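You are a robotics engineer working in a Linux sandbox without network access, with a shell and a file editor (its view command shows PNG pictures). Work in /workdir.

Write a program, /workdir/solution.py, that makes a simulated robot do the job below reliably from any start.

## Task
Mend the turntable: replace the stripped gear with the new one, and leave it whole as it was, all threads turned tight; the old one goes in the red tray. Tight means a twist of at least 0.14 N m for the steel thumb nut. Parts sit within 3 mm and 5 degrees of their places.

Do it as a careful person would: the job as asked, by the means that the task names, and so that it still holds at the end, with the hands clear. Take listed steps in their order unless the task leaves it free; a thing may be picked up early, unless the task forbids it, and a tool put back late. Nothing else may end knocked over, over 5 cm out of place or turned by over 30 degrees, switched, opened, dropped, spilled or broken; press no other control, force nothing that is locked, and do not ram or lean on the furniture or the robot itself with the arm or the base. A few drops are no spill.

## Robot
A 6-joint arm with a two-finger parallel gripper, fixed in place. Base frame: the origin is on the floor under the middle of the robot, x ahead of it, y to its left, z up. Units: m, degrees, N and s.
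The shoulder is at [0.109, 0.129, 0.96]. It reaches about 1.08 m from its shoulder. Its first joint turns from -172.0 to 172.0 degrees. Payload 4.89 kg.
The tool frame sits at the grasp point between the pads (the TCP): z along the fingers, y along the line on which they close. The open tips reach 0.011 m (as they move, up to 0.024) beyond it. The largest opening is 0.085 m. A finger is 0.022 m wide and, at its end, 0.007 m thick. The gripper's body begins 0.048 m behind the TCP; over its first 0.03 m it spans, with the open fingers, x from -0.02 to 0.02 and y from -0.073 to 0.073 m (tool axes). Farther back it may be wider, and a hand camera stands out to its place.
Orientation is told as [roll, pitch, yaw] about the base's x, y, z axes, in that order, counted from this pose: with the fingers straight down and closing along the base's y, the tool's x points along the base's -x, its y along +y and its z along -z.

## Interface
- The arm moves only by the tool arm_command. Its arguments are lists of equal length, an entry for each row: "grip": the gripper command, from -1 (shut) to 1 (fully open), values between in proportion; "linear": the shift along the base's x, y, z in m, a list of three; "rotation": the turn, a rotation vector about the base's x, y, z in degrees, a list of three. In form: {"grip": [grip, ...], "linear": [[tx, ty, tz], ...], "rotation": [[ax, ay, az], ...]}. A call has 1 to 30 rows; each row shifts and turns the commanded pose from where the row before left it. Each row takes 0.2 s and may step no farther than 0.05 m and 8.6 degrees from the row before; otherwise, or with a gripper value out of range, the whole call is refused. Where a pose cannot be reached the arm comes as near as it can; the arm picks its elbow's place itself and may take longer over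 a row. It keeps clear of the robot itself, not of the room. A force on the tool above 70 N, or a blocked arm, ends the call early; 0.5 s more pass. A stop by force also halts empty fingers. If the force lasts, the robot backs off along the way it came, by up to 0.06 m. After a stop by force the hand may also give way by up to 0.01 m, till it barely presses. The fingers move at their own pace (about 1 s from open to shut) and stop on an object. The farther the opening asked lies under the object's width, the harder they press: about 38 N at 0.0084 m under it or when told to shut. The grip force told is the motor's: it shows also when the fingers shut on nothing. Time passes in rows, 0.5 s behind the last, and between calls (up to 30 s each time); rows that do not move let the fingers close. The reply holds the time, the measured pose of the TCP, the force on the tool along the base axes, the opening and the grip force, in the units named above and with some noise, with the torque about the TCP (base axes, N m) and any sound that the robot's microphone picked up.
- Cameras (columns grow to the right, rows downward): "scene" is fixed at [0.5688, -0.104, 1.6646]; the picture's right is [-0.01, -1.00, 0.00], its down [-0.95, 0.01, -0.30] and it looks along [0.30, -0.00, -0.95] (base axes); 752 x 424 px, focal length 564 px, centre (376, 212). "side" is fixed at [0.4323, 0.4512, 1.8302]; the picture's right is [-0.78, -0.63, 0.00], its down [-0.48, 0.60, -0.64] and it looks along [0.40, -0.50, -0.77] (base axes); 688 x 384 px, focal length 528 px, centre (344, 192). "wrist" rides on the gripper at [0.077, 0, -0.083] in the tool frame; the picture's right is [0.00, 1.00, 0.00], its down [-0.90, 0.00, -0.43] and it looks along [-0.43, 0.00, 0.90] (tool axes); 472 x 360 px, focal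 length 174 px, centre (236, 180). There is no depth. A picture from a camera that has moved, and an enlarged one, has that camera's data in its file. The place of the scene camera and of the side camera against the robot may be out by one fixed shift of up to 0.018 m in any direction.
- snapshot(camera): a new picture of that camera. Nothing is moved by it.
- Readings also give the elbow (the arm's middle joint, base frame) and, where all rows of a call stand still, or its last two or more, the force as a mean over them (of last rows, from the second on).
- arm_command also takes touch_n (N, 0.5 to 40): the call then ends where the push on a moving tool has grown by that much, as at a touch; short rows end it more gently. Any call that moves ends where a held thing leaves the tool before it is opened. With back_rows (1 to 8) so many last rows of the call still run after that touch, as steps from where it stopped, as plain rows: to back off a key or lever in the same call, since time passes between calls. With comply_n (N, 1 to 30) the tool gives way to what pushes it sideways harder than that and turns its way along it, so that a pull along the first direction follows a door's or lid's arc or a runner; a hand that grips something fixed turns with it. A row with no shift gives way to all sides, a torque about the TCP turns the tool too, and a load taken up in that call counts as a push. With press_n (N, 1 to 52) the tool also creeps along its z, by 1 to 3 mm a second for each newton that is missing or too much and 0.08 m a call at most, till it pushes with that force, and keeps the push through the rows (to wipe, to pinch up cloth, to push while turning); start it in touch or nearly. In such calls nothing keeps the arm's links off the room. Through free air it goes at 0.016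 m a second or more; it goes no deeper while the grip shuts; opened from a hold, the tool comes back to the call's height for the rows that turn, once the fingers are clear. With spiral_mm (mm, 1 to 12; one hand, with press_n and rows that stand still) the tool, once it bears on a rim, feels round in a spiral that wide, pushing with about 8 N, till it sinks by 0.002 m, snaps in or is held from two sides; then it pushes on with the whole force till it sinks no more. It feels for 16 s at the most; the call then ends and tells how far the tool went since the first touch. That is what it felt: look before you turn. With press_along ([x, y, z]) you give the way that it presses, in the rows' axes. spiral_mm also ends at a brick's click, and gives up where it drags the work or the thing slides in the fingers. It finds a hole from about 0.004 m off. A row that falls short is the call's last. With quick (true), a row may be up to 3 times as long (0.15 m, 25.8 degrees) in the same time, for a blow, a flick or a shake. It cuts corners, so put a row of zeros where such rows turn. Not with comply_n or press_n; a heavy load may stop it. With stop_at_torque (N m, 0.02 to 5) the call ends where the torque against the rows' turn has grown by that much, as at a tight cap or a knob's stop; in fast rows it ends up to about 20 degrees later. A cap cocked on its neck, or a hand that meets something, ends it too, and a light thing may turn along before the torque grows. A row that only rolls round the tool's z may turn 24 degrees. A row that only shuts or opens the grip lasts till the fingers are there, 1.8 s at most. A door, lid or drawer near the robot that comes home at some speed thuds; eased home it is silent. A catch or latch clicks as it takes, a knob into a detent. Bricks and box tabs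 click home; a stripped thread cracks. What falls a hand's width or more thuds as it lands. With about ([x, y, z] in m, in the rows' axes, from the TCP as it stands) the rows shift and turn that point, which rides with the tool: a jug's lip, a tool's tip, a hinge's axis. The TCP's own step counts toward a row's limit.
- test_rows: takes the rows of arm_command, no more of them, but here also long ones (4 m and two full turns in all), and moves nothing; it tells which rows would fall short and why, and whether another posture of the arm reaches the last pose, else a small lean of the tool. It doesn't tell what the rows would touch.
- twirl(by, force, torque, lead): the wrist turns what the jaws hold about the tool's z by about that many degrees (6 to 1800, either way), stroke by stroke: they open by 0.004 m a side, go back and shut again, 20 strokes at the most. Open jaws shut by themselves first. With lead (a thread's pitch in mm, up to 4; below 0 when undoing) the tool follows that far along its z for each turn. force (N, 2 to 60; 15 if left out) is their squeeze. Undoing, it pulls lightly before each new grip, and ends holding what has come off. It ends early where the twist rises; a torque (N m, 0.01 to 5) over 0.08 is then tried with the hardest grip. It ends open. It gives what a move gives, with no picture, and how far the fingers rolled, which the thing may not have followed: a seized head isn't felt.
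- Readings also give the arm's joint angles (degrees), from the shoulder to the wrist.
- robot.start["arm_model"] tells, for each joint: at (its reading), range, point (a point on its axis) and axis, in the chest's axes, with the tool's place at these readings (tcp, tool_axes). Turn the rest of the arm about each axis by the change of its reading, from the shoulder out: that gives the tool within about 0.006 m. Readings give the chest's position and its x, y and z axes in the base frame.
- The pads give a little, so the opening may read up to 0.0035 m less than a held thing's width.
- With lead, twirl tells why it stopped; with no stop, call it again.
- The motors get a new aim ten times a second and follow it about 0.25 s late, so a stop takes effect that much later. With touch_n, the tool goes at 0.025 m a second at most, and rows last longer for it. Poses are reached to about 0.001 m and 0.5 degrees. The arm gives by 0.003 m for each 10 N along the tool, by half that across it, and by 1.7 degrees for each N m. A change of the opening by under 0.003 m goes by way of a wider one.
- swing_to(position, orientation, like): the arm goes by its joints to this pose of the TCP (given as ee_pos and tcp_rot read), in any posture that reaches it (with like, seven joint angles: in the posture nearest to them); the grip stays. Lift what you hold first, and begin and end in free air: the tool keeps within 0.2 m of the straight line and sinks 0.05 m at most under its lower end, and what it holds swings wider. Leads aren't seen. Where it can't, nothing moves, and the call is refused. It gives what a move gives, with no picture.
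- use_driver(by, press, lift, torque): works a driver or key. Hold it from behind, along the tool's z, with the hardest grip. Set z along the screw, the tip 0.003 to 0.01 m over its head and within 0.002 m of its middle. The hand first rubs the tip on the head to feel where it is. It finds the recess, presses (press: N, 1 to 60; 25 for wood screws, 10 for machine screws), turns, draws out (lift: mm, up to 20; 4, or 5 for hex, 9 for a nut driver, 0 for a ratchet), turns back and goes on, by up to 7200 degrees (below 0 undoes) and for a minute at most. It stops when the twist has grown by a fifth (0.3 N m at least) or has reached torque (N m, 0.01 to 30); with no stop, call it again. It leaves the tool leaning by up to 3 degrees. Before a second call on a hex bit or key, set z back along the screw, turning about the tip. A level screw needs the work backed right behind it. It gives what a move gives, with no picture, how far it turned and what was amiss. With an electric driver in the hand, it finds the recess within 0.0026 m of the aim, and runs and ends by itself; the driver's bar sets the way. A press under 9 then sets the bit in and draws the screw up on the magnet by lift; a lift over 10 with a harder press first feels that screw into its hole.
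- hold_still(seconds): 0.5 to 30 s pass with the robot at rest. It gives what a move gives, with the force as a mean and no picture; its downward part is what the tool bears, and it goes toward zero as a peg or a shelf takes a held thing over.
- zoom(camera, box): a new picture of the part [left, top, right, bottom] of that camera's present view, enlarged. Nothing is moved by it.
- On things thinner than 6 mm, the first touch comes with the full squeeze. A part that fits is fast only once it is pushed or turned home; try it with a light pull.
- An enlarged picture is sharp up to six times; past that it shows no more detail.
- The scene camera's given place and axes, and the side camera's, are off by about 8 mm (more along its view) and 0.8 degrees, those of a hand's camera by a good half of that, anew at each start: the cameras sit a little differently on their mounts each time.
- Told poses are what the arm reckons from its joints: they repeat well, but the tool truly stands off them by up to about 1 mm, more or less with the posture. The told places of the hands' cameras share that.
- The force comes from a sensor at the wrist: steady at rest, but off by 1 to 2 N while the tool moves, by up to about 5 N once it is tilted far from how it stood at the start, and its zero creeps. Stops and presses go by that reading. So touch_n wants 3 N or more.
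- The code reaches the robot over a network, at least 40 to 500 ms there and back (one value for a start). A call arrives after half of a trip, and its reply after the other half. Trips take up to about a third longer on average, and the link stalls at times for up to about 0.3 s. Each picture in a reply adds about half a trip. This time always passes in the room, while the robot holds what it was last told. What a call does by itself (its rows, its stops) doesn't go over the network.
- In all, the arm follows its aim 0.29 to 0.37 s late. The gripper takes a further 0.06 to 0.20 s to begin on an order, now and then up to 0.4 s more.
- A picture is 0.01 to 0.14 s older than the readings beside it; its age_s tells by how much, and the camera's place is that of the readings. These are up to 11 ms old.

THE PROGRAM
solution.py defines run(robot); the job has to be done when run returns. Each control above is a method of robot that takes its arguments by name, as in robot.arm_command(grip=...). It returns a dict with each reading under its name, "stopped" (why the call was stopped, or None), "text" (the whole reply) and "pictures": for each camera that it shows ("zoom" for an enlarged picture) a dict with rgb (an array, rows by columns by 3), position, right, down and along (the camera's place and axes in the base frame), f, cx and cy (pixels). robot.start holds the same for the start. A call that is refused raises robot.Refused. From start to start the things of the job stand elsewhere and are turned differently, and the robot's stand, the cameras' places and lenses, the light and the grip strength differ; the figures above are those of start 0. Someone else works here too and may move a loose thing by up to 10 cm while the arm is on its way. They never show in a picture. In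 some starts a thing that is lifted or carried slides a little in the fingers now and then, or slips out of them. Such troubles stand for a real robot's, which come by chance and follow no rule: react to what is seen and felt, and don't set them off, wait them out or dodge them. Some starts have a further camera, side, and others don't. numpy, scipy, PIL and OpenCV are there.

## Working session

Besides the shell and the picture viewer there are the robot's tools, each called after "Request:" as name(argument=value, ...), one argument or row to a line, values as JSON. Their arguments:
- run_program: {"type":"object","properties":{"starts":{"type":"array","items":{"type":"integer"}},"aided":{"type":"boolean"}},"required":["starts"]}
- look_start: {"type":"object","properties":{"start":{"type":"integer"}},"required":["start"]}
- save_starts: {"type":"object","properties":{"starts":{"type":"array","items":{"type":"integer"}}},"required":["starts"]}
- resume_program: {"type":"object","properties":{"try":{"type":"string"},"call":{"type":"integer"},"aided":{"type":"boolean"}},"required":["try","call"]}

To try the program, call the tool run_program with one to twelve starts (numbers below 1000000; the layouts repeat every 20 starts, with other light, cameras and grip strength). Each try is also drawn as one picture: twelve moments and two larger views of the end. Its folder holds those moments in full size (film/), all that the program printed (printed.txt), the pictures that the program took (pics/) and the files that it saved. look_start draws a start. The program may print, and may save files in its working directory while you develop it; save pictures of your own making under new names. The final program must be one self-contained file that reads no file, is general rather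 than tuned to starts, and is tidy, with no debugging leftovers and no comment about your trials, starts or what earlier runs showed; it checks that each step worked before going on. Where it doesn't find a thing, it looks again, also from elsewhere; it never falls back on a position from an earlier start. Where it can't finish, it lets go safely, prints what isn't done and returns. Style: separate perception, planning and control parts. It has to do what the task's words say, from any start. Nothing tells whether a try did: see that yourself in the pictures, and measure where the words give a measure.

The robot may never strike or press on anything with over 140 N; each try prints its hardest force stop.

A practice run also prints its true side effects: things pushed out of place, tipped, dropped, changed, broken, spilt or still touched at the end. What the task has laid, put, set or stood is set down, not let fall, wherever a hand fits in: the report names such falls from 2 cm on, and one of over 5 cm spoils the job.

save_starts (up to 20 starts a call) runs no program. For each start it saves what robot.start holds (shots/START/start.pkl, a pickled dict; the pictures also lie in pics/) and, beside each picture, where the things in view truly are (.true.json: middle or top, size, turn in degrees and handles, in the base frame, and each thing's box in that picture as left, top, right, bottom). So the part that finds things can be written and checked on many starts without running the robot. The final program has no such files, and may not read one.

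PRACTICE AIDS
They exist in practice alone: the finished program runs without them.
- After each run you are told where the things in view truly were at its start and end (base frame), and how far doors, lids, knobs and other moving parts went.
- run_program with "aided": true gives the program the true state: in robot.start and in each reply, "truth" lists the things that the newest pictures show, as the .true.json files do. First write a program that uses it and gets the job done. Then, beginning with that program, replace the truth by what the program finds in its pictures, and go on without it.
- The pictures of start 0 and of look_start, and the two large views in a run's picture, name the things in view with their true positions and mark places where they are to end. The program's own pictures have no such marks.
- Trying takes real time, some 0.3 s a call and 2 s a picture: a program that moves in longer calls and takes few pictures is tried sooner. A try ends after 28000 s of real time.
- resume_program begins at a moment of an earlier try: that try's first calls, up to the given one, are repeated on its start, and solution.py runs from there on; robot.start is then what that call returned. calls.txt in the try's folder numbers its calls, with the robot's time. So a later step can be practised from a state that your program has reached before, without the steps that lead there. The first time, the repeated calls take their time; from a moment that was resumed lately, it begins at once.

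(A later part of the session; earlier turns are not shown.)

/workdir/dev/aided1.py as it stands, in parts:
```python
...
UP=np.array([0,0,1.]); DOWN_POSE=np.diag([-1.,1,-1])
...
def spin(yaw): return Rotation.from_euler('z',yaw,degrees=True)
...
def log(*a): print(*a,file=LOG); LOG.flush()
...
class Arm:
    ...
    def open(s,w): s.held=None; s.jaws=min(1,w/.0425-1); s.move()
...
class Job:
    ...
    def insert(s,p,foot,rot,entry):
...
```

Request:
run_program(
  starts=[20,31],
  aided=true,
)

```text
start 20: the program ran to its end; ended at 476 s after 359 calls; force stops 0; side effects: none; picture: runs/011_start20/film.png
truly, at the start (base frame, m): new gear middle [0.962, -0.294, 0.771], turned 49.0 degrees; black step gear middle [0.84, -0.077, 0.766], turned -90.0 degrees; brass step gear middle [0.84, -0.106, 0.771], turned -90.0 degrees; aluminium bearing plate middle [0.84, -0.081, 0.786], turned -90.0 degrees; turntable motor middle [0.84, -0.13, 0.796], turned -90.0 degrees; blue index disc middle [0.84, -0.043, 0.8], turned -90.0 degrees; turntable deck middle [0.84, -0.043, 0.811], turned -90.0 degrees; steel thumb nut middle [0.84, 0.012, 0.795], turned -90.0 degrees; steel thumb nut middle [0.84, -0.173, 0.795], turned -90.0 degrees; stripped gear middle [0.84, -0.043, 0.783], turned -90.0 degrees; red tray top [0.819, -0.284, 0.744], turned 171.0 degrees; buffer stop tile middle [0.805, 0.377, 0.751], turned 2.0 degrees; mirrored points tile middle [0.73, 0.502, 0.751], turned -93.0 degrees; curve tile middle [0.888, 0.294, 0.751], turned -94.0 degrees
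truly, at the end (base frame, m): new gear middle [0.902, -0.009, 0.777], turned 51.0 degrees; black step gear middle [0.931, 0.089, 0.754], turned -90.0 degrees; brass step gear middle [0.733, 0.235, 0.75], turned -90.0 degrees; aluminium bearing plate middle [0.733, -0.07, 0.744], turned -90.0 degrees; turntable motor middle [0.965, -0.16, 0.767], turned -90.0 degrees; blue index disc middle [0.733, 0.174, 0.744], turned -90.0 degrees; turntable deck middle [0.841, 0.13, 0.747], turned -90.0 degrees; steel thumb nut middle [0.732, 0.065, 0.745], turned -148.0 degrees; steel thumb nut middle [0.732, 0.11, 0.745], turned -132.0 degrees; stripped gear middle [0.821, -0.284, 0.775], turned -91.0 degrees; red tray top [0.819, -0.284, 0.744], turned 171.0 degrees; turntable leaflet middle [1.107, -0.024, 0.873], turned -90.0 degrees; turntable base middle [0.84, -0.08, 0.77], turned -90.0 degrees; wooden motor rest middle [0.965, -0.16, 0.75], turned -90.0 degrees; black switch cap middle [0.91, 0.225, 0.748], turned -90.0 degrees; black switch cap middle [0.97, 0.225, 0.748], turned -90.0 degrees
.7323, -0.0699, 0.8492]
MOVED red tray [0.    0.    0.011] held plate 356.2 [0.7323, -0.0699, 0.8492]
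MOVED red tray [ 0.     0.    -0.011] parked plate 365.5 [0.7329, -0.0705, 0.8625]
MOVED red tray [0.    0.    0.011] parked plate 365.5 [0.7329, -0.0705, 0.8625]
MOVED red tray [ 0.     0.    -0.011] base 366.9 [0.84, -0.1058, 0.8609]
MOVED red tray [0.    0.    0.011] base 366.9 [0.84, -0.1058, 0.8609]
MOVED red tray [ 0.     0.    -0.011] around brass 375.3 [0.8399, -0.1049, 0.7938]
MOVED red tray [0.    0.    0.011] around brass 375.3 [0.8399, -0.1049, 0.7938]
MOVED red tray [ 0.     0.    -0.011] held brass 382.4 [0.7316, 0.2357, 0.8605]
MOVED red tray [0.    0.    0.011] base 393.6 [0.8401, -0.0771, 0.8614]
MOVED red tray [ 0.     0.    -0.011] around black 402.5 [0.8402, -0.0771, 0.7851]
MOVED red tray [0.    0.    0.011] around black 402.5 [0.8402, -0.0771, 0.7851]
MOVED red tray [ 0.     0.    -0.011] held black 409.4 [0.93, 0.0898, 0.8608]
MOVED red tray [0.    0.    0.011] tray 422.3 [0.819, -0.2843, 0.9005]
MOVED red tray [ 0.     0.    -0.011] base 425.4 [0.8401, -0.0424, 0.8621]
MOVED red tray [0.    0.    0.011] base 425.4 [0.8401, -0.0424, 0.8621]
MOVED red tray [ 0.     0.    -0.011] around old 435.2 [0.8402, -0.0426, 0.793]
MOVED red tray [0.    0.    0.011] around old 435.2 [0.8402, -0.0426, 0.793]
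MOVED red tray [ 0.     0.    -0.011] search tray 439.0 [0.8404, -0.0429, 0.8528]
MOVED red tray [0.    0.    0.011] search tray 439.0 [0.8404, -0.0429, 0.8528]
MOVED red tray [ 0.     0.    -0.011] held old 442.4 [0.8184, -0.2845, 0.869]
MOVED red tray [0.    0.    0.011] held old 442.4 [0.8184, -0.2845, 0.869]
MOVED red tray [ 0.     0.    -0.011] parked old 451.6 [0.8195, -0.284, 0.8614]
MOVED red tray [0.    0.    0.011] parked old 451.6 [0.8195, -0.284, 0.8614]
MOVED red tray [ 0.     0.    -0.011] hover new 454.1 [0.9571, -0.2931, 0.862]
MOVED red tray [0.    0.    0.011] hover new 454.1 [0.9571, -0.2931, 0.862]
MOVED red tray [ 0.     0.    -0.011] around new 463.9 [0.9583, -0.2917, 0.7823]
MOVED red tray [0.    0.    0.011] around new 463.9 [0.9583, -0.2917, 0.7823]
MOVED red tray [ 0.     0.    -0.011] held new 470.8 [0.8366, -0.0399, 0.8703]
MOVED red tray [0.    0.    0.011] held new 470.8 [0.8366, -0.0399, 0.8703]
SLID new [-2.3  2.2 -0.9] 3 470.8
DROPPED new None 472.4 [0.086 0.092 0.13 ]
MOVED red tray [ 0.     0.    -0.011] search new 475.6 [0.9257, 0.0119, 0.94]
   lies (array([0.062, 0.071, 0.037]), 51.0, 16)
TROUBLE bad drop

start 31: the program ran to its end; ended at 992 s after 674 calls; force stops 0; side effects: none; picture: runs/011_start31/film.png
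truly, at the start (base frame, m): new gear middle [0.95, -0.161, 0.771], turned -176.0 degrees; black step gear middle [0.74, 0.073, 0.766], turned -90.0 degrees; brass step gear middle [0.74, 0.044, 0.771], turned -90.0 degrees; aluminium bearing plate middle [0.74, 0.069, 0.786], turned -90.0 degrees; turntable motor middle [0.74, 0.02, 0.796], turned -90.0 degrees; blue index disc middle [0.74, 0.107, 0.8], turned -90.0 degrees; turntable deck middle [0.74, 0.107, 0.811], turned -90.0 degrees; steel thumb nut middle [0.74, -0.023, 0.795], turned -90.0 degrees; stripped gear middle [0.74, 0.107, 0.783], turned -90.0 degrees; red tray top [0.695, -0.155, 0.744], turned -90.0 degrees; purple tank wagon middle [0.603, -0.36, 0.756], turned -93.0 degrees; white goods wagon middle [0.603, -0.417, 0.756], turned -88.0 degrees; brown railcar middle [0.655, -0.302, 0.756], turned -89.0 degrees; blue coal wagon middle [0.603, -0.474, 0.751], turned -90.0 degrees; green coal wagon middle [0.697, -0.36, 0.751], turned -87.0 degrees; teal tank wagon middle [0.697, -0.417, 0.756], turned -89.0 degrees
truly, at the end (base frame, m): new gear middle [0.74, 0.107, 0.783], turned -177.0 degrees; black step gear middle [0.74, 0.073, 0.766], turned -90.0 degrees; brass step gear middle [0.74, 0.044, 0.771], turned -90.0 degrees; aluminium bearing plate middle [0.74, 0.069, 0.786], turned -90.0 degrees; turntable motor middle [0.74, 0.02, 0.796], turned -90.0 degrees; blue index disc middle [0.74, 0.107, 0.8], turned -93.0 degrees; turntable deck middle [0.74, 0.107, 0.811], turned -89.0 degrees; steel thumb nut middle [0.74, -0.023, 0.795], turned 79.0 degrees; stripped gear middle [0.696, -0.156, 0.775], turned -90.0 degrees; red tray top [0.695, -0.155, 0.744], turned -90.0 degrees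; turntable base middle [0.74, 0.07, 0.77], turned -90.0 degrees; wooden motor rest middle [0.865, -0.01, 0.75], turned -90.0 degrees; red tray middle [0.695, -0.155, 0.755], turned -90.0 degrees; turntable leaflet middle [1.013, 0.114, 0.873], turned -88.0 degrees; black switch cap middle [0.81, 0.375, 0.748], turned -90.0 degrees; black switch cap middle [0.87, 0.375, 0.748], turned -90.0 degrees
   0.    0.011] seated brass 571.0 [0.7394, 0.045, 0.8619]
MOVED red tray [ 0.     0.    -0.011] hover plate 572.5 [0.6326, 0.0796, 0.8618]
MOVED red tray [0.    0.    0.011] hover plate 572.5 [0.6326, 0.0796, 0.8618]
MOVED red tray [ 0.     0.    -0.011] around plate 581.7 [0.6326, 0.0789, 0.7613]
MOVED red tray [0.    0.    0.011] around plate 581.7 [0.6326, 0.0789, 0.7613]
MOVED red tray [ 0.     0.    -0.011] held plate 588.2 [0.7411, 0.0691, 0.8492]
MOVED red tray [0.    0.    0.011] held plate 588.2 [0.7411, 0.0691, 0.8492]
MOVED red tray [ 0.     0.    -0.011] seated plate 604.0 [0.7388, 0.0678, 0.8621]
MOVED red tray [0.    0.    0.011] seated plate 604.0 [0.7388, 0.0678, 0.8621]
MOVED red tray [ 0.     0.    -0.011] hover nutA 605.9 [0.6321, 0.2152, 0.8624]
MOVED red tray [0.    0.    0.011] held nutB 769.0 [0.7398, -0.0215, 0.8543]
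MOVED red tray [ 0.     0.    -0.011] seated nutB 889.9 [0.7395, -0.0232, 0.8621]
MOVED red tray [0.    0.    0.011] seated nutB 889.9 [0.7395, -0.0232, 0.8621]
MOVED red tray [ 0.     0.    -0.011] hover motor 891.8 [0.8655, -0.0096, 0.8619]
MOVED red tray [0.    0.    0.011] hover motor 891.8 [0.8655, -0.0096, 0.8619]
MOVED red tray [ 0.     0.    -0.011] around motor 901.3 [0.8646, -0.0102, 0.7954]
MOVED red tray [0.    0.    0.011] around motor 901.3 [0.8646, -0.0102, 0.7954]
MOVED red tray [ 0.     0.    -0.011] held motor 907.5 [0.7396, 0.0195, 0.8814]
MOVED red tray [0.    0.    0.011] held motor 907.5 [0.7396, 0.0195, 0.8814]
MOVED red tray [ 0.     0.    -0.011] seated motor 917.4 [0.7391, 0.0197, 0.862]
MOVED red tray [0.    0.    0.011] seated motor 917.4 [0.7391, 0.0197, 0.862]
MOVED red tray [ 0.     0.    -0.011] hover disc 920.5 [0.6304, 0.3253, 0.8618]
GONE disc 929.6
ELSEWHERE disc [-0.024 -0.094  0.   ] -92.0 932.1
MOVED red tray [0.    0.    0.011] held disc 950.4 [0.741, 0.1071, 0.8503]
MOVED red tray [ 0.     0.    -0.011] seated disc 960.4 [0.7402, 0.1064, 0.86]
MOVED red tray [0.    0.    0.011] seated disc 960.4 [0.7402, 0.1064, 0.86]
MOVED red tray [ 0.     0.    -0.011] hover deck 963.0 [0.7408, 0.2792, 0.8614]
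MOVED red tray [0.    0.    0.011] held deck 979.7 [0.7405, 0.1085, 0.8529]
MOVED red tray [ 0.     0.    -0.011] seated deck 988.8 [0.7392, 0.1089, 0.8624]
MOVED red tray [0.    0.    0.011] seated deck 988.8 [0.7392, 0.1089, 0.8624]
MOVED red tray [ 0.     0.    -0.011] end 991.9 [0.6899, 0.0698, 0.9894]
MOVED red tray [0.    0.    0.011] end 991.9 [0.6899, 0.0698, 0.9894]
done 991.9
```

```bash
cd /workdir && grep -v "MOVED red" runs/011_start20/printed.txt | head; grep -v "MOVED red" runs/011_start31/printed.txt | head; tail -22 runs/011_start20/log.txt | cut -c1-260; echo; grep -v "^   t" runs/011_start31/log.txt | cut -c1-200 | sed -n '1,200p' | grep -v "{'name" | tr '\n' '|' | cut -c1-4200
```

```text
SLID new [-2.3  2.2 -0.9] 3 470.8
DROPPED new None 472.4 [0.086 0.092 0.13 ]
   lies (array([0.062, 0.071, 0.037]), 51.0, 16)
TROUBLE bad drop
GONE disc 929.6
ELSEWHERE disc [-0.024 -0.094  0.   ] -92.0 932.1
done 991.9
   t 450.5 1 d [0. 0. 0.] err [0.  0.  0.1] [0.82, -0.2844, 0.7897] [0.2, 0.3, -90.1] F [0.1, -0.8, -0.2] Mz 0.01 w 0.0261  ['mean force: [0.11, -0.3, 0.05]']
   t 451.6 2 d [ 0.   0.  72.3] err [-0.5  0.4 -0.6] [0.8195, -0.284, 0.8614] [0.3, 0.3, -90.1] F [-0.5, -0.2, -0.8] Mz -0.01 w 0.0257  
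   {'name': 'stripped gear', 'centre': [0.821, -0.284, 0.775], 'size': [0.053, 0.053, 0.062], 'yaw': -91.0, 'tilt': 0, 'foot_top_z': [0.744, 0.806]}
== on new 451.6
   t 454.1 9 d [138.1  -8.6   0.6] err [-0.5 -0.5  0. ] [0.9571, -0.2931, 0.862] [-0.3, -19.2, -17.9] F [-0.8, 0.1, -0.1] Mz 0.01 w 0.0261  
   t 455.1 1 d [  0.5   0.5 -26.9] err [-0.4  0.7  1.1] [0.9572, -0.2919, 0.8362] [-0.3, -19.7, -18.0] F [-0.6, 0.0, 0.0] Mz 0.01 w 0.0261  
   t 455.9 1 d [ 0.4 -0.7 -1.1] err [ 0.5 -0.8 -0.3] [0.9581, -0.2934, 0.8348] [0.3, -19.2, -18.2] F [-0.5, -0.4, 0.2] Mz 0.02 w 0.0261  
   t 456.8 1 d [-0.5  0.8  0.3] err [-0.3 -0.6 -0.1] [0.9573, -0.2932, 0.835] [0.3, -19.2, -18.2] F [0.0, -0.2, -0.7] Mz 0.0 w 0.0261  
   t 457.6 1 d [0.3 0.6 0.1] err [-0.1  0.6  0.2] [0.9575, -0.292, 0.8353] [-0.3, -19.8, -18.0] F [-0.2, 0.1, -0.8] Mz -0.01 w 0.0261  
   t 460.5 11 d [  0.1  -0.6 -52.2] err [-0.  -0.3  0.2] [0.9576, -0.2929, 0.7833] [-0.3, -19.2, -18.0] F [-0.1, -0.3, -0.1] Mz 0.02 w 0.0257 {'touch_n': 6} 
   t 461.4 1 d [ 0.   0.3 -0.2] err [-0.  -0.3  0.2] [0.9576, -0.2929, 0.7833] [0.3, -19.2, -18.2] F [-0.5, -0.2, 0.1] Mz 0.02 w 0.0261  
   t 462.2 1 d [ 0.   0.3 -0.2] err [-0.  -0.3  0.2] [0.9576, -0.2929, 0.7833] [0.3, -19.3, -18.2] F [-0.8, -0.2, 0.2] Mz 0.03 w 0.0261  
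   t 463.1 1 d [ 0.   0.3 -0.2] err [-0.  -0.1  0.4] [0.9576, -0.2927, 0.7835] [-0.3, -19.8, -18.0] F [-0.3, 0.4, 0.1] Mz 0.0 w 0.0261  
   t 463.9 1 d [ 0.   0.1 -0.4] err [ 0.7  0.9 -0.8] [0.9583, -0.2917, 0.7823] [-0.3, -19.2, -17.5] F [0.0, -0.3, -0.6] Mz 0.01 w 0.0261  
  rel new around [-0.7 -0.9  0.8] 49.0 0
   t 465.3 1 d [0. 0. 0.] err [0.  0.  0.1] [0.9583, -0.2917, 0.7824] [0.3, -19.2, -17.7] F [-0.6, 0.3, -0.3] Mz -0.01 w 0.0121  ['mean force: [-0.44, 0.18, -0.54]']
   t 468.2 11 d [ 0.  0. 88.] err [-0.5 -0.8  0.3] [0.9578, -0.2925, 0.8707] [0.3, -19.3, -17.7] F [0.0, -0.1, -1.2] Mz -0.02 w 0.0121  
   t 470.8 10 d [-121.5  252.2   -0.3] err [ 0.3  0.4 -0.1] [0.8366, -0.0399, 0.8703] [0.2, -19.3, -17.6] F [0.0, -0.5, -1.4] Mz 0.03 w 0.0121  
  rel new held [-2.3  2.2 -0.9] 48.0 3
   t 472.4 4 d [89.7 52.2  0.1] err [ 0.  -0.3 -0.1] [0.9263, 0.012, 0.8703] [0.1, -18.9, -17.7] F [-1.2, -0.1, -0.4] Mz 0.02 w 0.0  
   t 473.8 1 d [0. 0. 0.] err [ 0.  -0.2 -0.1] [0.9263, 0.0118, 0.8702] [0.2, -19.0, -17.7] F [-0.9, -0.1, -0.3] Mz 0.0 w 0.0261  ['mean force: [-0.74, -0.36, -0.56]']
   t 475.6 6 d [ 0.   0.2 69.8] err [-0.6 -0.1  0. ] [0.9257, 0.0119, 0.94] [0.2, -19.0, -17.7] F [-0.4, 0.2, -0.7] Mz 0.0 w 0.0261  ['mean force: [-0.42, 0.19, -0.37]']

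table 0.73911150115023|== off deck 31.4|  rel deck around [ 0.4 -1.2  0.6] -90.0 0|  rel deck held [-0.5 -0.1 -0.4] -90.0 0|  put deck 0.1 stopped in row 11: the force on the tool changed by as much as was asked; the commanded pose now lies on the row's line, as far along as the tool got|== off disc 58.4|  rel disc around [ 0.6 -1.1  0.3] -90.0 0|  rel disc held [-0.2  0.  -0.3] -90.0 0|  put disc 0.0 stopped in row 9: the force on the tool changed by as much as was asked; the commanded pose now lies on the row's line, as far along as the tool got|== off motor 85.3|  rel motor around [ 0.6 -0.4  0.8] -90.0 0|  rel motor held [0.  0.2 0.1] -90.0 0|  put motor 0.0 stopped in row 23: the force on the tool changed by as much as was asked; the commanded pose now lies on the row's line, as far along as the tool got|== off nutA 117.5|  pull -0.9|  free after 7|  rel nutA held [-0.3 -0.6  1.1] -153.0 1|  put nutA -1.3 stopped in row 11: the force on the tool changed by as much as was asked; the commanded pose now lies on the row's line, as far along as the tool got|== off nutB 239.8|  pull -0.5|  free after 7|  rel nutB held [ 0.7 -0.1 -1.5] -147.0 1|  put nutB 1.1 stopped in row 9: the force on the tool changed by as much as was asked; the commanded pose now lies on the row's line, as far along as the tool got|== off plate 355.7|  rel plate around [-0.8  0.1  0.4] -90.0 0|  rel plate held [-0.1 -0.1  0.5] -90.0 1|  put plate 0.1 stopped in row 9: the force on the tool changed by as much as was asked; the commanded pose now lies on the row's line, as far along as the tool got|== off brass 382.8|  rel brass around [ 0.  -0.1  1.1] -90.0 0|  rel brass held [ 0.6 -0.6 -0.3] -89.0 1|  put brass -0.1 stopped in row 10: the force on the tool changed by as much as was asked; the commanded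 pose now lies on the row's line, as far along as the tool got|== off black 411.0|  rel black around [-0.2 -0.9  0. ] -90.0 0|  rel black held [ 0.  -0.2  0.1] -90.0 0|  put black 0.1 stopped in row 10: the force on the tool changed by as much as was asked; the commanded pose now lies on the row's line, as far along as the tool got|== off old 439.8|  rel old around [-0.2 -0.4 -0.1] -90.0 0|  rel old held [-0.  -0.3  0.2] -90.0 1|  put old -7.3 None|== on new 475.4|  rel new around [-0.6  0.5 -0.6] -176.0 0|  rel new held [0. 0. 0.] -176.0 0|  fit new 0.0|== on black 507.2|  rel black around [-0.1 -0.6 -0.7] -90.0 0|  rel black held [0.3 0.1 0.8] -90.0 1|  fit black 34.8|  spiral black -0.2 [-0.   0.1]|== on brass 539.9|  rel brass around [ 0.  -0.4  0.9] -89.0 0|  rel brass held [ 0.1 -0.5  0. ] -89.0 1|  fit brass 0.1|== on plate 571.0|  rel plate around [0.4 1.1 0.2] -90.0 0|  rel plate held [0.2 0.4 0.1] -90.0 0|  fit plate 18.3|  spiral plate -0.3 [-1.4 -1.1]|== on nutA 604.0|  rel nutA around [ 0.  -1.   0.3] -153.0 0|  rel nutA held [-1.1  0.6 -0.1] 107.0 1|  fit nutA -1.5|  pull -5.0|  twirl 743.1 [0.7394, 0.1621, 0.8148] ['mean force: [-0.3, -0.55, -0.41]', 'fingers rolled: 154.0', 'strokes: 4', 'stopped: the twist at the wrist rose to the torque asked for']|== on nutB 744.2|  rel nutB around [-0.1 -0.2 -0.8] -147.0 0|  rel nutB held [ 0.5  0.9 -0.3] 98.0 1|  fit nutB 3.7|  spiral nutB -0.3 [-1.8 -1.4]|  pull -3.6|  twirl 888.7 [0.74, -0.023, 0.8168] ['mean force: [0.07, -0.34, -0.63]', 'fingers rolled: 153.0', 'strokes: 4', 'stopped: the twist at the wrist rose to the torque asked for']|== on motor 889.9|  rel motor around [0.4 0.2 0.1] -90.0 0|  rel motor held [0.  0.4 0. ] -90.0 0|  fit motor 0.4|== on disc 917.4|  rel disc around [-23.6 -94.1  -0.9] -92.0 0|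  rel disc around [-0.3  0.6 -0. ] -92.0 0|  rel disc held [0.4 0.3 0.7] -93.0 1|  fit disc -0.0|== on deck 960.4|  rel deck around [-0.4 -1.2  0.4] -90.0 0|  rel deck held [ 0.2 -0.5 -0.6] -90.0 1|  fit deck 0.0|
```

```bash
cd /workdir && cat > dev/data.py <<'E'
import pickle,cv2,numpy as np,glob
def load(d):
    L=pickle.load(open(d+'/pics.pkl','rb'))
    for l in L: l['pic']['rgb']=cv2.imdecode(l['pic'].pop('png'),1)
    return L
def mont(ims,cols,out='/tmp/m.png',labels=None,scale=1):
    h=max(i.shape[0] for i in ims); w=max(i.shape[1] for i in ims); rows=-(-len(ims)//cols)
    M=np.zeros((rows*h,cols*w,3),np.uint8)
    for k,i in enumerate(ims):
        i=np.ascontiguousarray(i if i.ndim==3 else np.dstack([i]*3)).astype(np.uint8)
        if labels: cv2.putText(i,labels[k],(3,16),0,.55/min(1,scale*1.3),(0,255,255),2)
        M[k//cols*h:k//cols*h+i.shape[0],k%cols*w:k%cols*w+i.shape[1]]=i
    if scale!=1: M=cv2.resize(M,None,fx=scale,fy=scale,interpolation=cv2.INTER_AREA)
    cv2.imwrite(out,M[...,::-1])
E
python3 - <<'E'
import sys; sys.path.insert(0,'dev')
from data import *
L=load('runs/011_start20'); print([l['fresh'] for l in L[:4]])
S=L[-4:]+[l for l in load('runs/011_start31') if l['tag'] in('around new','held new','around old','held old')]
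mont([l['pic']['rgb'] for l in S],4,labels=[l['tag'] for l in S],scale=.85)
E
```

```text
[False, False, False, False]
```

View /tmp/m.png

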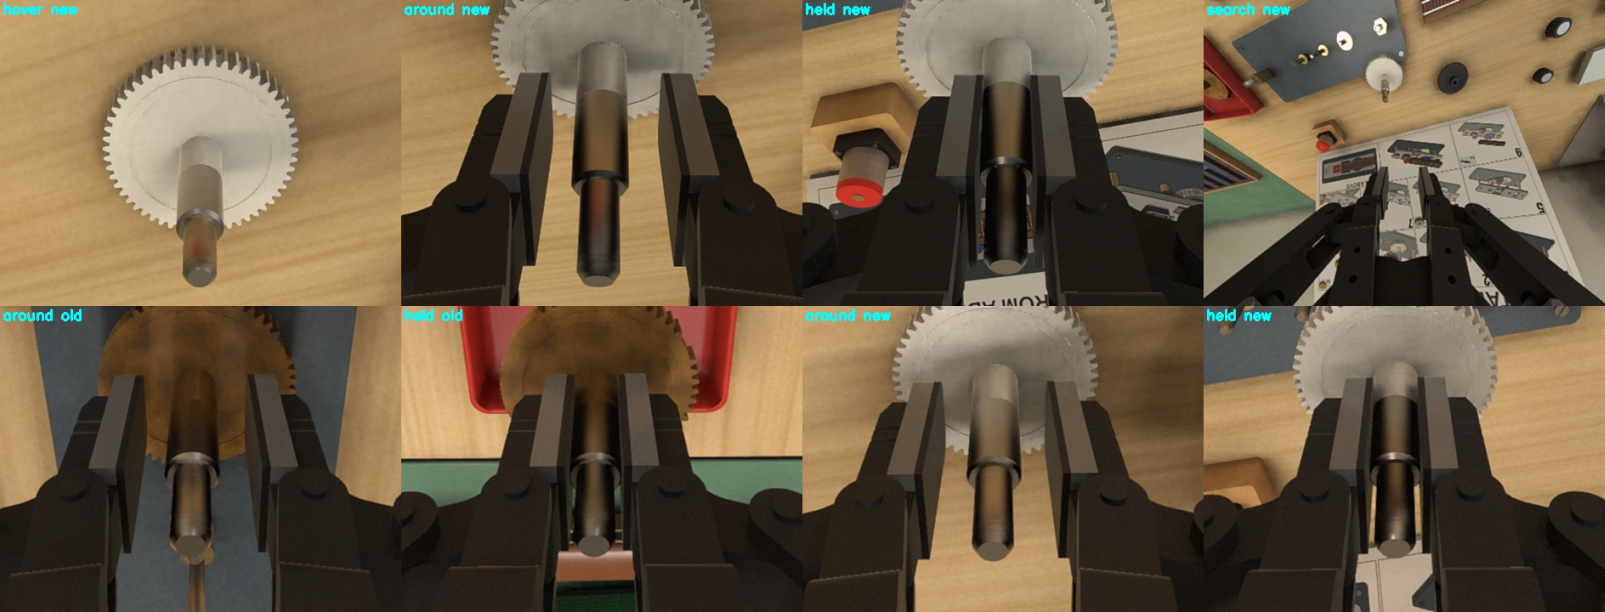

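```bash
cd /workdir && awk '/rel plate held/{c++} c==2' runs/011_start31/log.txt | head -8 | cut -c1-330; awk '/rel nutB held/{c++} c==2' runs/011_start31/log.txt | head -22 | cut -c1-300
cat > /tmp/t.py <<'E'
exec(open('/workdir/dev/aided1.py').read().split('A=math.radians')[0]) if False else None
E
python3 - <<'E'
src=open('/workdir/dev/aided1.py').read().split('A=math.radians')[0]
src+='''
def run(robot):
    st=robot.start; P=np.array(st['ee_pos']); R=Rotation.from_euler('xyz',st['tcp_rot'],degrees=True); cur=[P,R]
    def rows(p,r,step=.045):
        d=p-cur[0]; t=(r*cur[1].inv()).as_rotvec(degrees=True); n=max(1,math.ceil(np.linalg.norm(d)/step),math.ceil(np.linalg.norm(t)/8.4)); cur[:]=p,r
        return [(d/n,t/n)]*n
    def send(rw,tag):
        s=robot.arm_command(grip=[0]*len(rw),linear=[a.tolist() for a,b in rw],rotation=[b.tolist() for a,b in rw])
        e=(np.array(s['ee_pos'])-cur[0])*1e3; er=(Rotation.from_euler('xyz',s['tcp_rot'],degrees=True)*cur[1].inv()).as_rotvec(degrees=True)
        log(tag,s['time'],*np.round(e,1),*np.round(er,2)); return e
    rng=np.random.default_rng(0); Q=spin(-90); Z=[(np.zeros(3),)*2]
    for k in range(10):
        T=np.array([rng.uniform(.62,.86),rng.uniform(-.1,.15),.90])
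        send(rows(T+UP*.06,Q),'travel'); send(rows(T,Q),'down'); send(Z*4,'wait')
        e=send(rows(T-UP*.02,Q,.004),'slow')
        T=T-UP*.02; rw=[]
        for a in(1,-.7,.5,-.35,.22,-.12,0): rw+=rows(T+a*np.array([.0012,.0012,0]),Q*Rotation.from_rotvec(np.radians([.55*a,.55*a,.55*a])))
        send(rw,'dither')
        e=send(rows(T+UP*.02,Q)+rows(T,Q,.004),'again')
        s=send(rows(T-e*1e-3*[1,1,0]+UP*.01,Q)+rows(T-e*1e-3,Q,.004),'fixed'); log('resid',0,*np.round(s-e,1),0,0,0)
'''
open('/workdir/solution.py','w').write(src)
E
```

```text
  rel plate held [0.2 0.4 0.1] -90.0 0
   t 589.4 1 d [-0.8 -0.1 -8.9] err [-0.6  0.6  0.3] [0.7397, 0.0696, 0.8406] [-0.2, 0.2, -90.1] F [0.1, -0.6, -2.4] Mz 0.01 w 0.0561  
   t 590.3 1 d [ 0.6 -0.6 -0.3] err [ 0.2 -0.4 -0.3] [0.7405, 0.0686, 0.84] [0.2, -0.3, -90.1] F [0.1, -0.5, -2.3] Mz 0.01 w 0.0561  
   t 591.3 1 d [-0.2  0.4  0.3] err [ 0.2 -0.4 -0.1] [0.7405, 0.0686, 0.8402] [-0.3, 0.3, -89.6] F [-0.2, -0.8, -2.3] Mz 0.0 w 0.0561  
   t 592.2 1 d [-0.2  0.4  0.1] err [-0.5  0.9  0.4] [0.7398, 0.0699, 0.8407] [0.2, -0.3, -90.1] F [0.3, -0.9, -3.0] Mz 0.0 w 0.0561  
   t 595.5 21 d [  0.    0.  -40.4] err [ 0.2 -0.1 21.3] [0.74, 0.0698, 0.8216] [0.2, -0.3, -90.1] F [0.0, 0.2, -2.8] Mz 0.01 w 0.0561 {'touch_n': 5} ["stopped in row 13: the force on the tool changed by as much as was asked; the commanded pose now lies on the row's line, as far along as the tool got"]
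  fit plate 18.3
   t 601.7 3 d [0. 0. 0.] err [ -1.1  -1.9 -18.6] [0.7389, 0.0679, 0.803] [0.6, 0.1, -90.5] F [0.3, -0.7, -2.6] Mz 0.03 w 0.0561 {'press_n': 8, 'spiral_mm': 3, 'press_along': [0, 0, -1]} ['mean force: [-0.28, -1.12, 3.38]', 'the tool went since the first touch: [-0.001, -0.0015, 0.0]', 'stopped in row 3: it sank and bears again,
  rel nutB held [ 0.5  0.9 -0.3] 98.0 1
   t 770.4 2 d [  0.5  -0.6 -21.8] err [ 0.3 -0.7  0.4] [0.7406, -0.0228, 0.8329] [0.4, 0.1, 155.1] F [0.0, -0.7, -0.7] Mz 0.01 w 0.0217  
   t 771.3 1 d [-0.3  0.7 -0.4] err [ 0.5  0.3 -0.7] [0.7408, -0.0218, 0.8318] [-0.1, -0.1, 154.6] F [0.0, -0.6, -0.4] Mz 0.0 w 0.0217  
   t 772.2 1 d [-0.5 -0.3  0.7] err [-0.5  0.4  0.5] [0.7398, -0.0217, 0.833] [-0.1, -0.1, 154.6] F [0.2, -0.5, -0.8] Mz -0.02 w 0.0217  
   t 773.2 1 d [ 0.5 -0.4 -0.5] err [ 0.1 -0.8  0.1] [0.7404, -0.0229, 0.8326] [-0.1, -0.1, 154.6] F [-0.2, 0.0, -0.6] Mz 0.0 w 0.0217  
   t 775.0 7 d [  0.    0.  -13.1] err [ 0.1 -0.2  6.7] [0.7405, -0.0231, 0.8262] [-0.1, -0.1, 154.6] F [0.3, -0.5, -0.6] Mz -0.02 w 0.0217 {'touch_n': 5} ["stopped in row 6: the force on the tool changed by as much as was asked; the commanded pose now lies on the row's line, as far along as the too
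  fit nutB 3.7
   t 781.0 3 d [0. 0. 0.] err [-2.  -0.4 -4. ] [0.7385, -0.0235, 0.8222] [-0.2, 0.4, 154.6] F [-4.6, -0.8, 0.8] Mz 0.0 w 0.0217 {'press_n': 8, 'spiral_mm': 3, 'press_along': [0, 0, -1]} ['mean force: [-0.06, -0.49, 6.5]', 'the tool went since the first touch: [-0.0019, -0.0001, -0.0002]', 'stopped i
  spiral nutB -0.3 [-1.8 -1.4]
   t 784.8 15 d [ 0.   0.  -0.9] err [ 0.3  0.1 -0.1] [0.7388, -0.0234, 0.8212] [0.0, 0.4, 178.5] F [-3.1, -0.8, 0.8] Mz 0.03 w 0.0217 {'stop_at_torque': 0.25} 
   t 786.7 6 d [0. 0. 2.] err [ 0.  0. -2.] [0.7388, -0.0234, 0.8212] [0.0, 0.5, 178.5] F [-3.4, -0.9, -4.2] Mz 0.0 w 0.0217  ['mean force: [-3.32, -0.77, -4.08]']
  pull -3.6
   t 787.7 1 d [0. 0. 0.] err [0. 0. 0.] [0.7388, -0.0234, 0.8212] [0.0, 0.5, 178.5] F [-3.3, -0.7, -4.5] Mz 0.01 w 0.0217  ['mean force: [-3.41, -0.71, -4.31]']
   t 789.3 1 d [0. 0. 0.] err [0. 0. 0.] [0.7388, -0.0234, 0.8212] [0.0, 0.4, 178.5] F [-0.6, -0.6, -0.5] Mz 0.01 w 0.0316  ['mean force: [-0.75, -0.71, -0.5]']
   t 793.0 15 d [0. 0. 0.] err [ 0.9 -0.2  1.6] [0.7397, -0.0236, 0.8228] [0.0, 0.6, 154.7] F [-0.2, -0.4, -0.8] Mz 0.0 w 0.0316  
   t 794.0 1 d [ 0.6  1.5 -1.2] err [0.  0.4 0.3] [0.7403, -0.0217, 0.8219] [-0.3, 0.0, 154.6] F [-0.1, -0.3, -0.8] Mz 0.0 w 0.0316  
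   t 794.9 1 d [ 0.  -0.4 -0.3] err [-0.3 -0.7 -0.5] [0.74, -0.0228, 0.8211] [0.1, 0.1, 154.5] F [0.1, -0.4, -0.4] Mz 0.0 w 0.0316  
   t 795.8 1 d [0.3 0.7 0.5] err [0.1 0.7 0.5] [0.7404, -0.0214, 0.8221] [0.1, 0.1, 154.6] F [-0.3, -0.2, -0.7] Mz -0.01 w 0.0316  
   t 796.8 1 d [-0.1 -0.7 -0.5] err [ 0.3 -0.4 -0.4] [0.7406, -0.0225, 0.8212] [-0.2, -0.5, 154.6] F [0.2, -0.2, -0.5] Mz -0.02 w 0.0316  
   t 798.1 1 d [0. 0. 0.] err [-0.9 -1.6  0.2] [0.7397, -0.0241, 0.8214] [0.0, -0.5, 154.5] F [-2.3, -3.9, -0.2] Mz -0.03 w 0.0217  ['mean force: [-1.55, -2.91, -0.34]']
   t 801.8 15 d [ 0.   0.  -0.9] err [ 1.3  0.6 -0.4] [0.741, -0.0235, 0.8201] [-0.5, -0.2, 178.5] F [-1.0, -4.8, -0.5] Mz 0.02 w 0.0217 {'stop_at_torque': 0.25} 
   t 803.1 1 d [0. 0. 0.] err [0.2 1.  0.1] [0.7412, -0.0225, 0.8202] [-0.5, -0.2, 178.4] F [0.0, -0.2, -0.7] Mz 0.0 w 0.0316  ['mean force: [-0.47, -1.41, -0.78]']
```

Request:
run_program(
  starts=[22],
)

```text
start 22: the program ran to its end; ended at 146 s after 70 calls; force stops 0; side effects: none; picture: runs/012_start22/film.png
truly, at the start (base frame, m): new gear middle [0.912, -0.289, 0.771], turned 52.0 degrees; black step gear middle [0.84, -0.027, 0.766], turned -90.0 degrees; brass step gear middle [0.84, -0.056, 0.771], turned -90.0 degrees; aluminium bearing plate middle [0.84, -0.031, 0.786], turned -90.0 degrees; turntable motor middle [0.84, -0.08, 0.796], turned -90.0 degrees; blue index disc middle [0.84, 0.007, 0.8], turned -90.0 degrees; turntable deck middle [0.84, 0.007, 0.811], turned -90.0 degrees; steel thumb nut middle [0.84, 0.062, 0.795], turned -90.0 degrees; steel thumb nut middle [0.84, -0.123, 0.795], turned -90.0 degrees; stripped gear middle [0.84, 0.007, 0.783], turned -90.0 degrees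; red tray top [0.795, -0.255, 0.744], turned -90.0 degrees
truly, at the end (base frame, m): new gear middle [0.912, -0.289, 0.771], turned 52.0 degrees; black step gear middle [0.84, -0.027, 0.766], turned -90.0 degrees; brass step gear middle [0.84, -0.056, 0.771], turned -90.0 degrees; aluminium bearing plate middle [0.84, -0.031, 0.786], turned -90.0 degrees; turntable motor middle [0.84, -0.08, 0.796], turned -90.0 degrees; blue index disc middle [0.84, 0.007, 0.8], turned -90.0 degrees; turntable deck middle [0.84, 0.007, 0.811], turned -90.0 degrees; steel thumb nut middle [0.84, 0.062, 0.795], turned -90.0 degrees; steel thumb nut middle [0.84, -0.123, 0.795], turned -90.0 degrees; stripped gear middle [0.84, 0.007, 0.783], turned -90.0 degrees; red tray top [0.795, -0.255, 0.744], turned -90.0 degrees; turntable base middle [0.84, -0.03, 0.77], turned -90.0 degrees; red tray middle [0.795, -0.255, 0.755], turned -90.0 degrees; wooden motor rest middle [0.965, -0.11, 0.75], turned -90.0 degrees; black switch cap middle [0.91, 0.275, 0.748], turned -90.0 degrees; black switch cap middle [0.97, 0.275, 0.748], turned -90.0 degrees
```

```bash
cd /workdir && head -28 runs/012_start22/log.txt; python3 - <<'E'
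import numpy as np,collections
D=collections.defaultdict(list)
for l in open('/workdir/runs/012_start22/log.txt'):
    w=l.split(); D[w[0]].append(list(map(float,w[2:])))
for k,v in D.items(): print(k,'mean',np.round(np.mean(v,0),2),'sd',np.round(np.std(v,0),2))
E
```

```text
travel 4.5 -0.7 -0.5 0.5 -0.1 -0.0 0.1
down 6.0 -0.5 -0.8 1.5 -0.1 -0.0 0.1
wait 8.8 -0.3 -0.9 0.3 -0.1 -0.0 0.1
slow 10.9 -0.6 -0.8 1.1 -0.1 -0.0 0.1
dither 13.5 -0.3 -0.4 1.0 0.0 0.0 0.0
again 15.8 -0.4 -0.4 0.7 0.0 0.0 0.0
fixed 17.7 -0.2 -0.7 1.1 0.0 0.0 0.0
resid 0 0.1 -0.2 0.4 0 0 0
travel 19.5 -0.7 -0.3 1.0 0.1 -0.3 -0.0
down 20.9 -0.7 0.2 1.3 0.0 0.0 0.0
wait 22.8 -0.7 -0.0 1.2 0.0 0.0 0.0
slow 25.1 -0.5 -0.0 1.5 0.0 -0.1 0.0
dither 27.4 -0.7 -0.3 1.6 -0.1 0.0 -0.1
again 29.9 -0.3 -0.8 1.7 -0.1 0.0 -0.1
fixed 31.7 -0.7 -0.1 1.9 -0.1 0.0 -0.1
resid 0 -0.3 0.8 0.2 0 0 0
travel 34.3 -0.8 0.6 1.3 -0.1 0.0 -0.1
down 35.7 -0.8 -0.2 1.2 0.0 0.0 -0.1
wait 37.5 -0.8 -0.2 1.4 0.0 0.0 -0.1
slow 39.8 -0.4 -0.1 1.6 0.0 0.0 -0.1
dither 42.3 -0.6 -0.1 1.8 -0.1 0.0 -0.2
again 44.7 -0.6 -0.2 1.9 -0.1 0.0 -0.2
fixed 46.5 -1.3 -0.6 2.2 -0.1 0.0 -0.2
resid 0 -0.7 -0.4 0.3 0 0 0
travel 48.1 -0.8 -0.1 2.1 -0.0 -0.1 -0.2
down 49.5 -0.8 -0.1 1.3 -0.1 0.1 -0.2
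wait 51.3 -0.7 -0.1 1.7 -0.1 0.0 -0.2
slow 53.5 -0.5 -0.2 2.1 -0.1 0.0 -0.2
travel mean [-0.78 -0.26  2.53 -0.09 -0.1  -0.08] sd [0.22 0.58 1.31 0.08 0.12 0.1 ]
down mean [-0.64 -0.17  2.51 -0.09  0.02 -0.08] sd [0.19 0.27 1.11 0.07 0.06 0.1 ]
wait mean [-0.64 -0.18  2.51 -0.1  -0.02 -0.08] sd [0.19 0.29 1.27 0.08 0.04 0.1 ]
slow mean [-0.64 -0.18  2.7  -0.09 -0.03 -0.08] sd [0.22 0.24 1.06 0.07 0.05 0.1 ]
dither mean [-0.67 -0.19  2.71 -0.12 -0.02 -0.1 ] sd [0.2  0.19 1.1  0.07 0.04 0.08]
again mean [-0.69 -0.28  2.8  -0.12 -0.01 -0.1 ] sd [0.24 0.23 1.2  0.07 0.03 0.08]
fixed mean [-0.73 -0.3   2.96 -0.12 -0.02 -0.1 ] sd [0.3  0.24 1.11 0.07 0.04 0.08]
resid mean [-0.05 -0.04  0.16  0.    0.    0.  ] sd [0.4  0.37 0.17 0.   0.   0.  ]
```

```bash
cd /workdir && grep -v resid runs/012_start22/log.txt | awk '{printf "%s%s", $5, (NR%7? " ":"\n")}'; grep -c . runs/011_start31/log.txt; grep -o "stopped in row.*" runs/011_start31/log.txt | sed 's/row [0-9]*/row N/' | cut -c1-330 | sort | uniq -c
```

```text
0.5 1.5 0.3 1.1 1.0 0.7 1.1
1.0 1.3 1.2 1.5 1.6 1.7 1.9
1.3 1.2 1.4 1.6 1.8 1.9 2.2
2.1 1.3 1.7 2.1 2.3 1.9 1.9
2.7 2.0 2.4 3.1 2.0 2.9 3.1
2.1 3.0 2.8 2.4 2.8 3.2 3.4
3.7 3.3 3.5 3.4 3.4 3.1 3.1
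3.1 3.5 3.5 3.5 3.5 3.4 3.8
4.4 3.8 3.8 3.9 4.3 4.4 4.4
4.4 4.2 4.5 4.4 4.4 4.8 4.7
688
      3 stopped in row N: it sank and bears again, or is held from two sides; the commanded pose is now the measured one']
      8 stopped in row N: the force on the tool changed by as much as was asked; the commanded pose now lies on the row's line, as far along as the tool got
     17 stopped in row N: the force on the tool changed by as much as was asked; the commanded pose now lies on the row's line, as far along as the tool got"]
```

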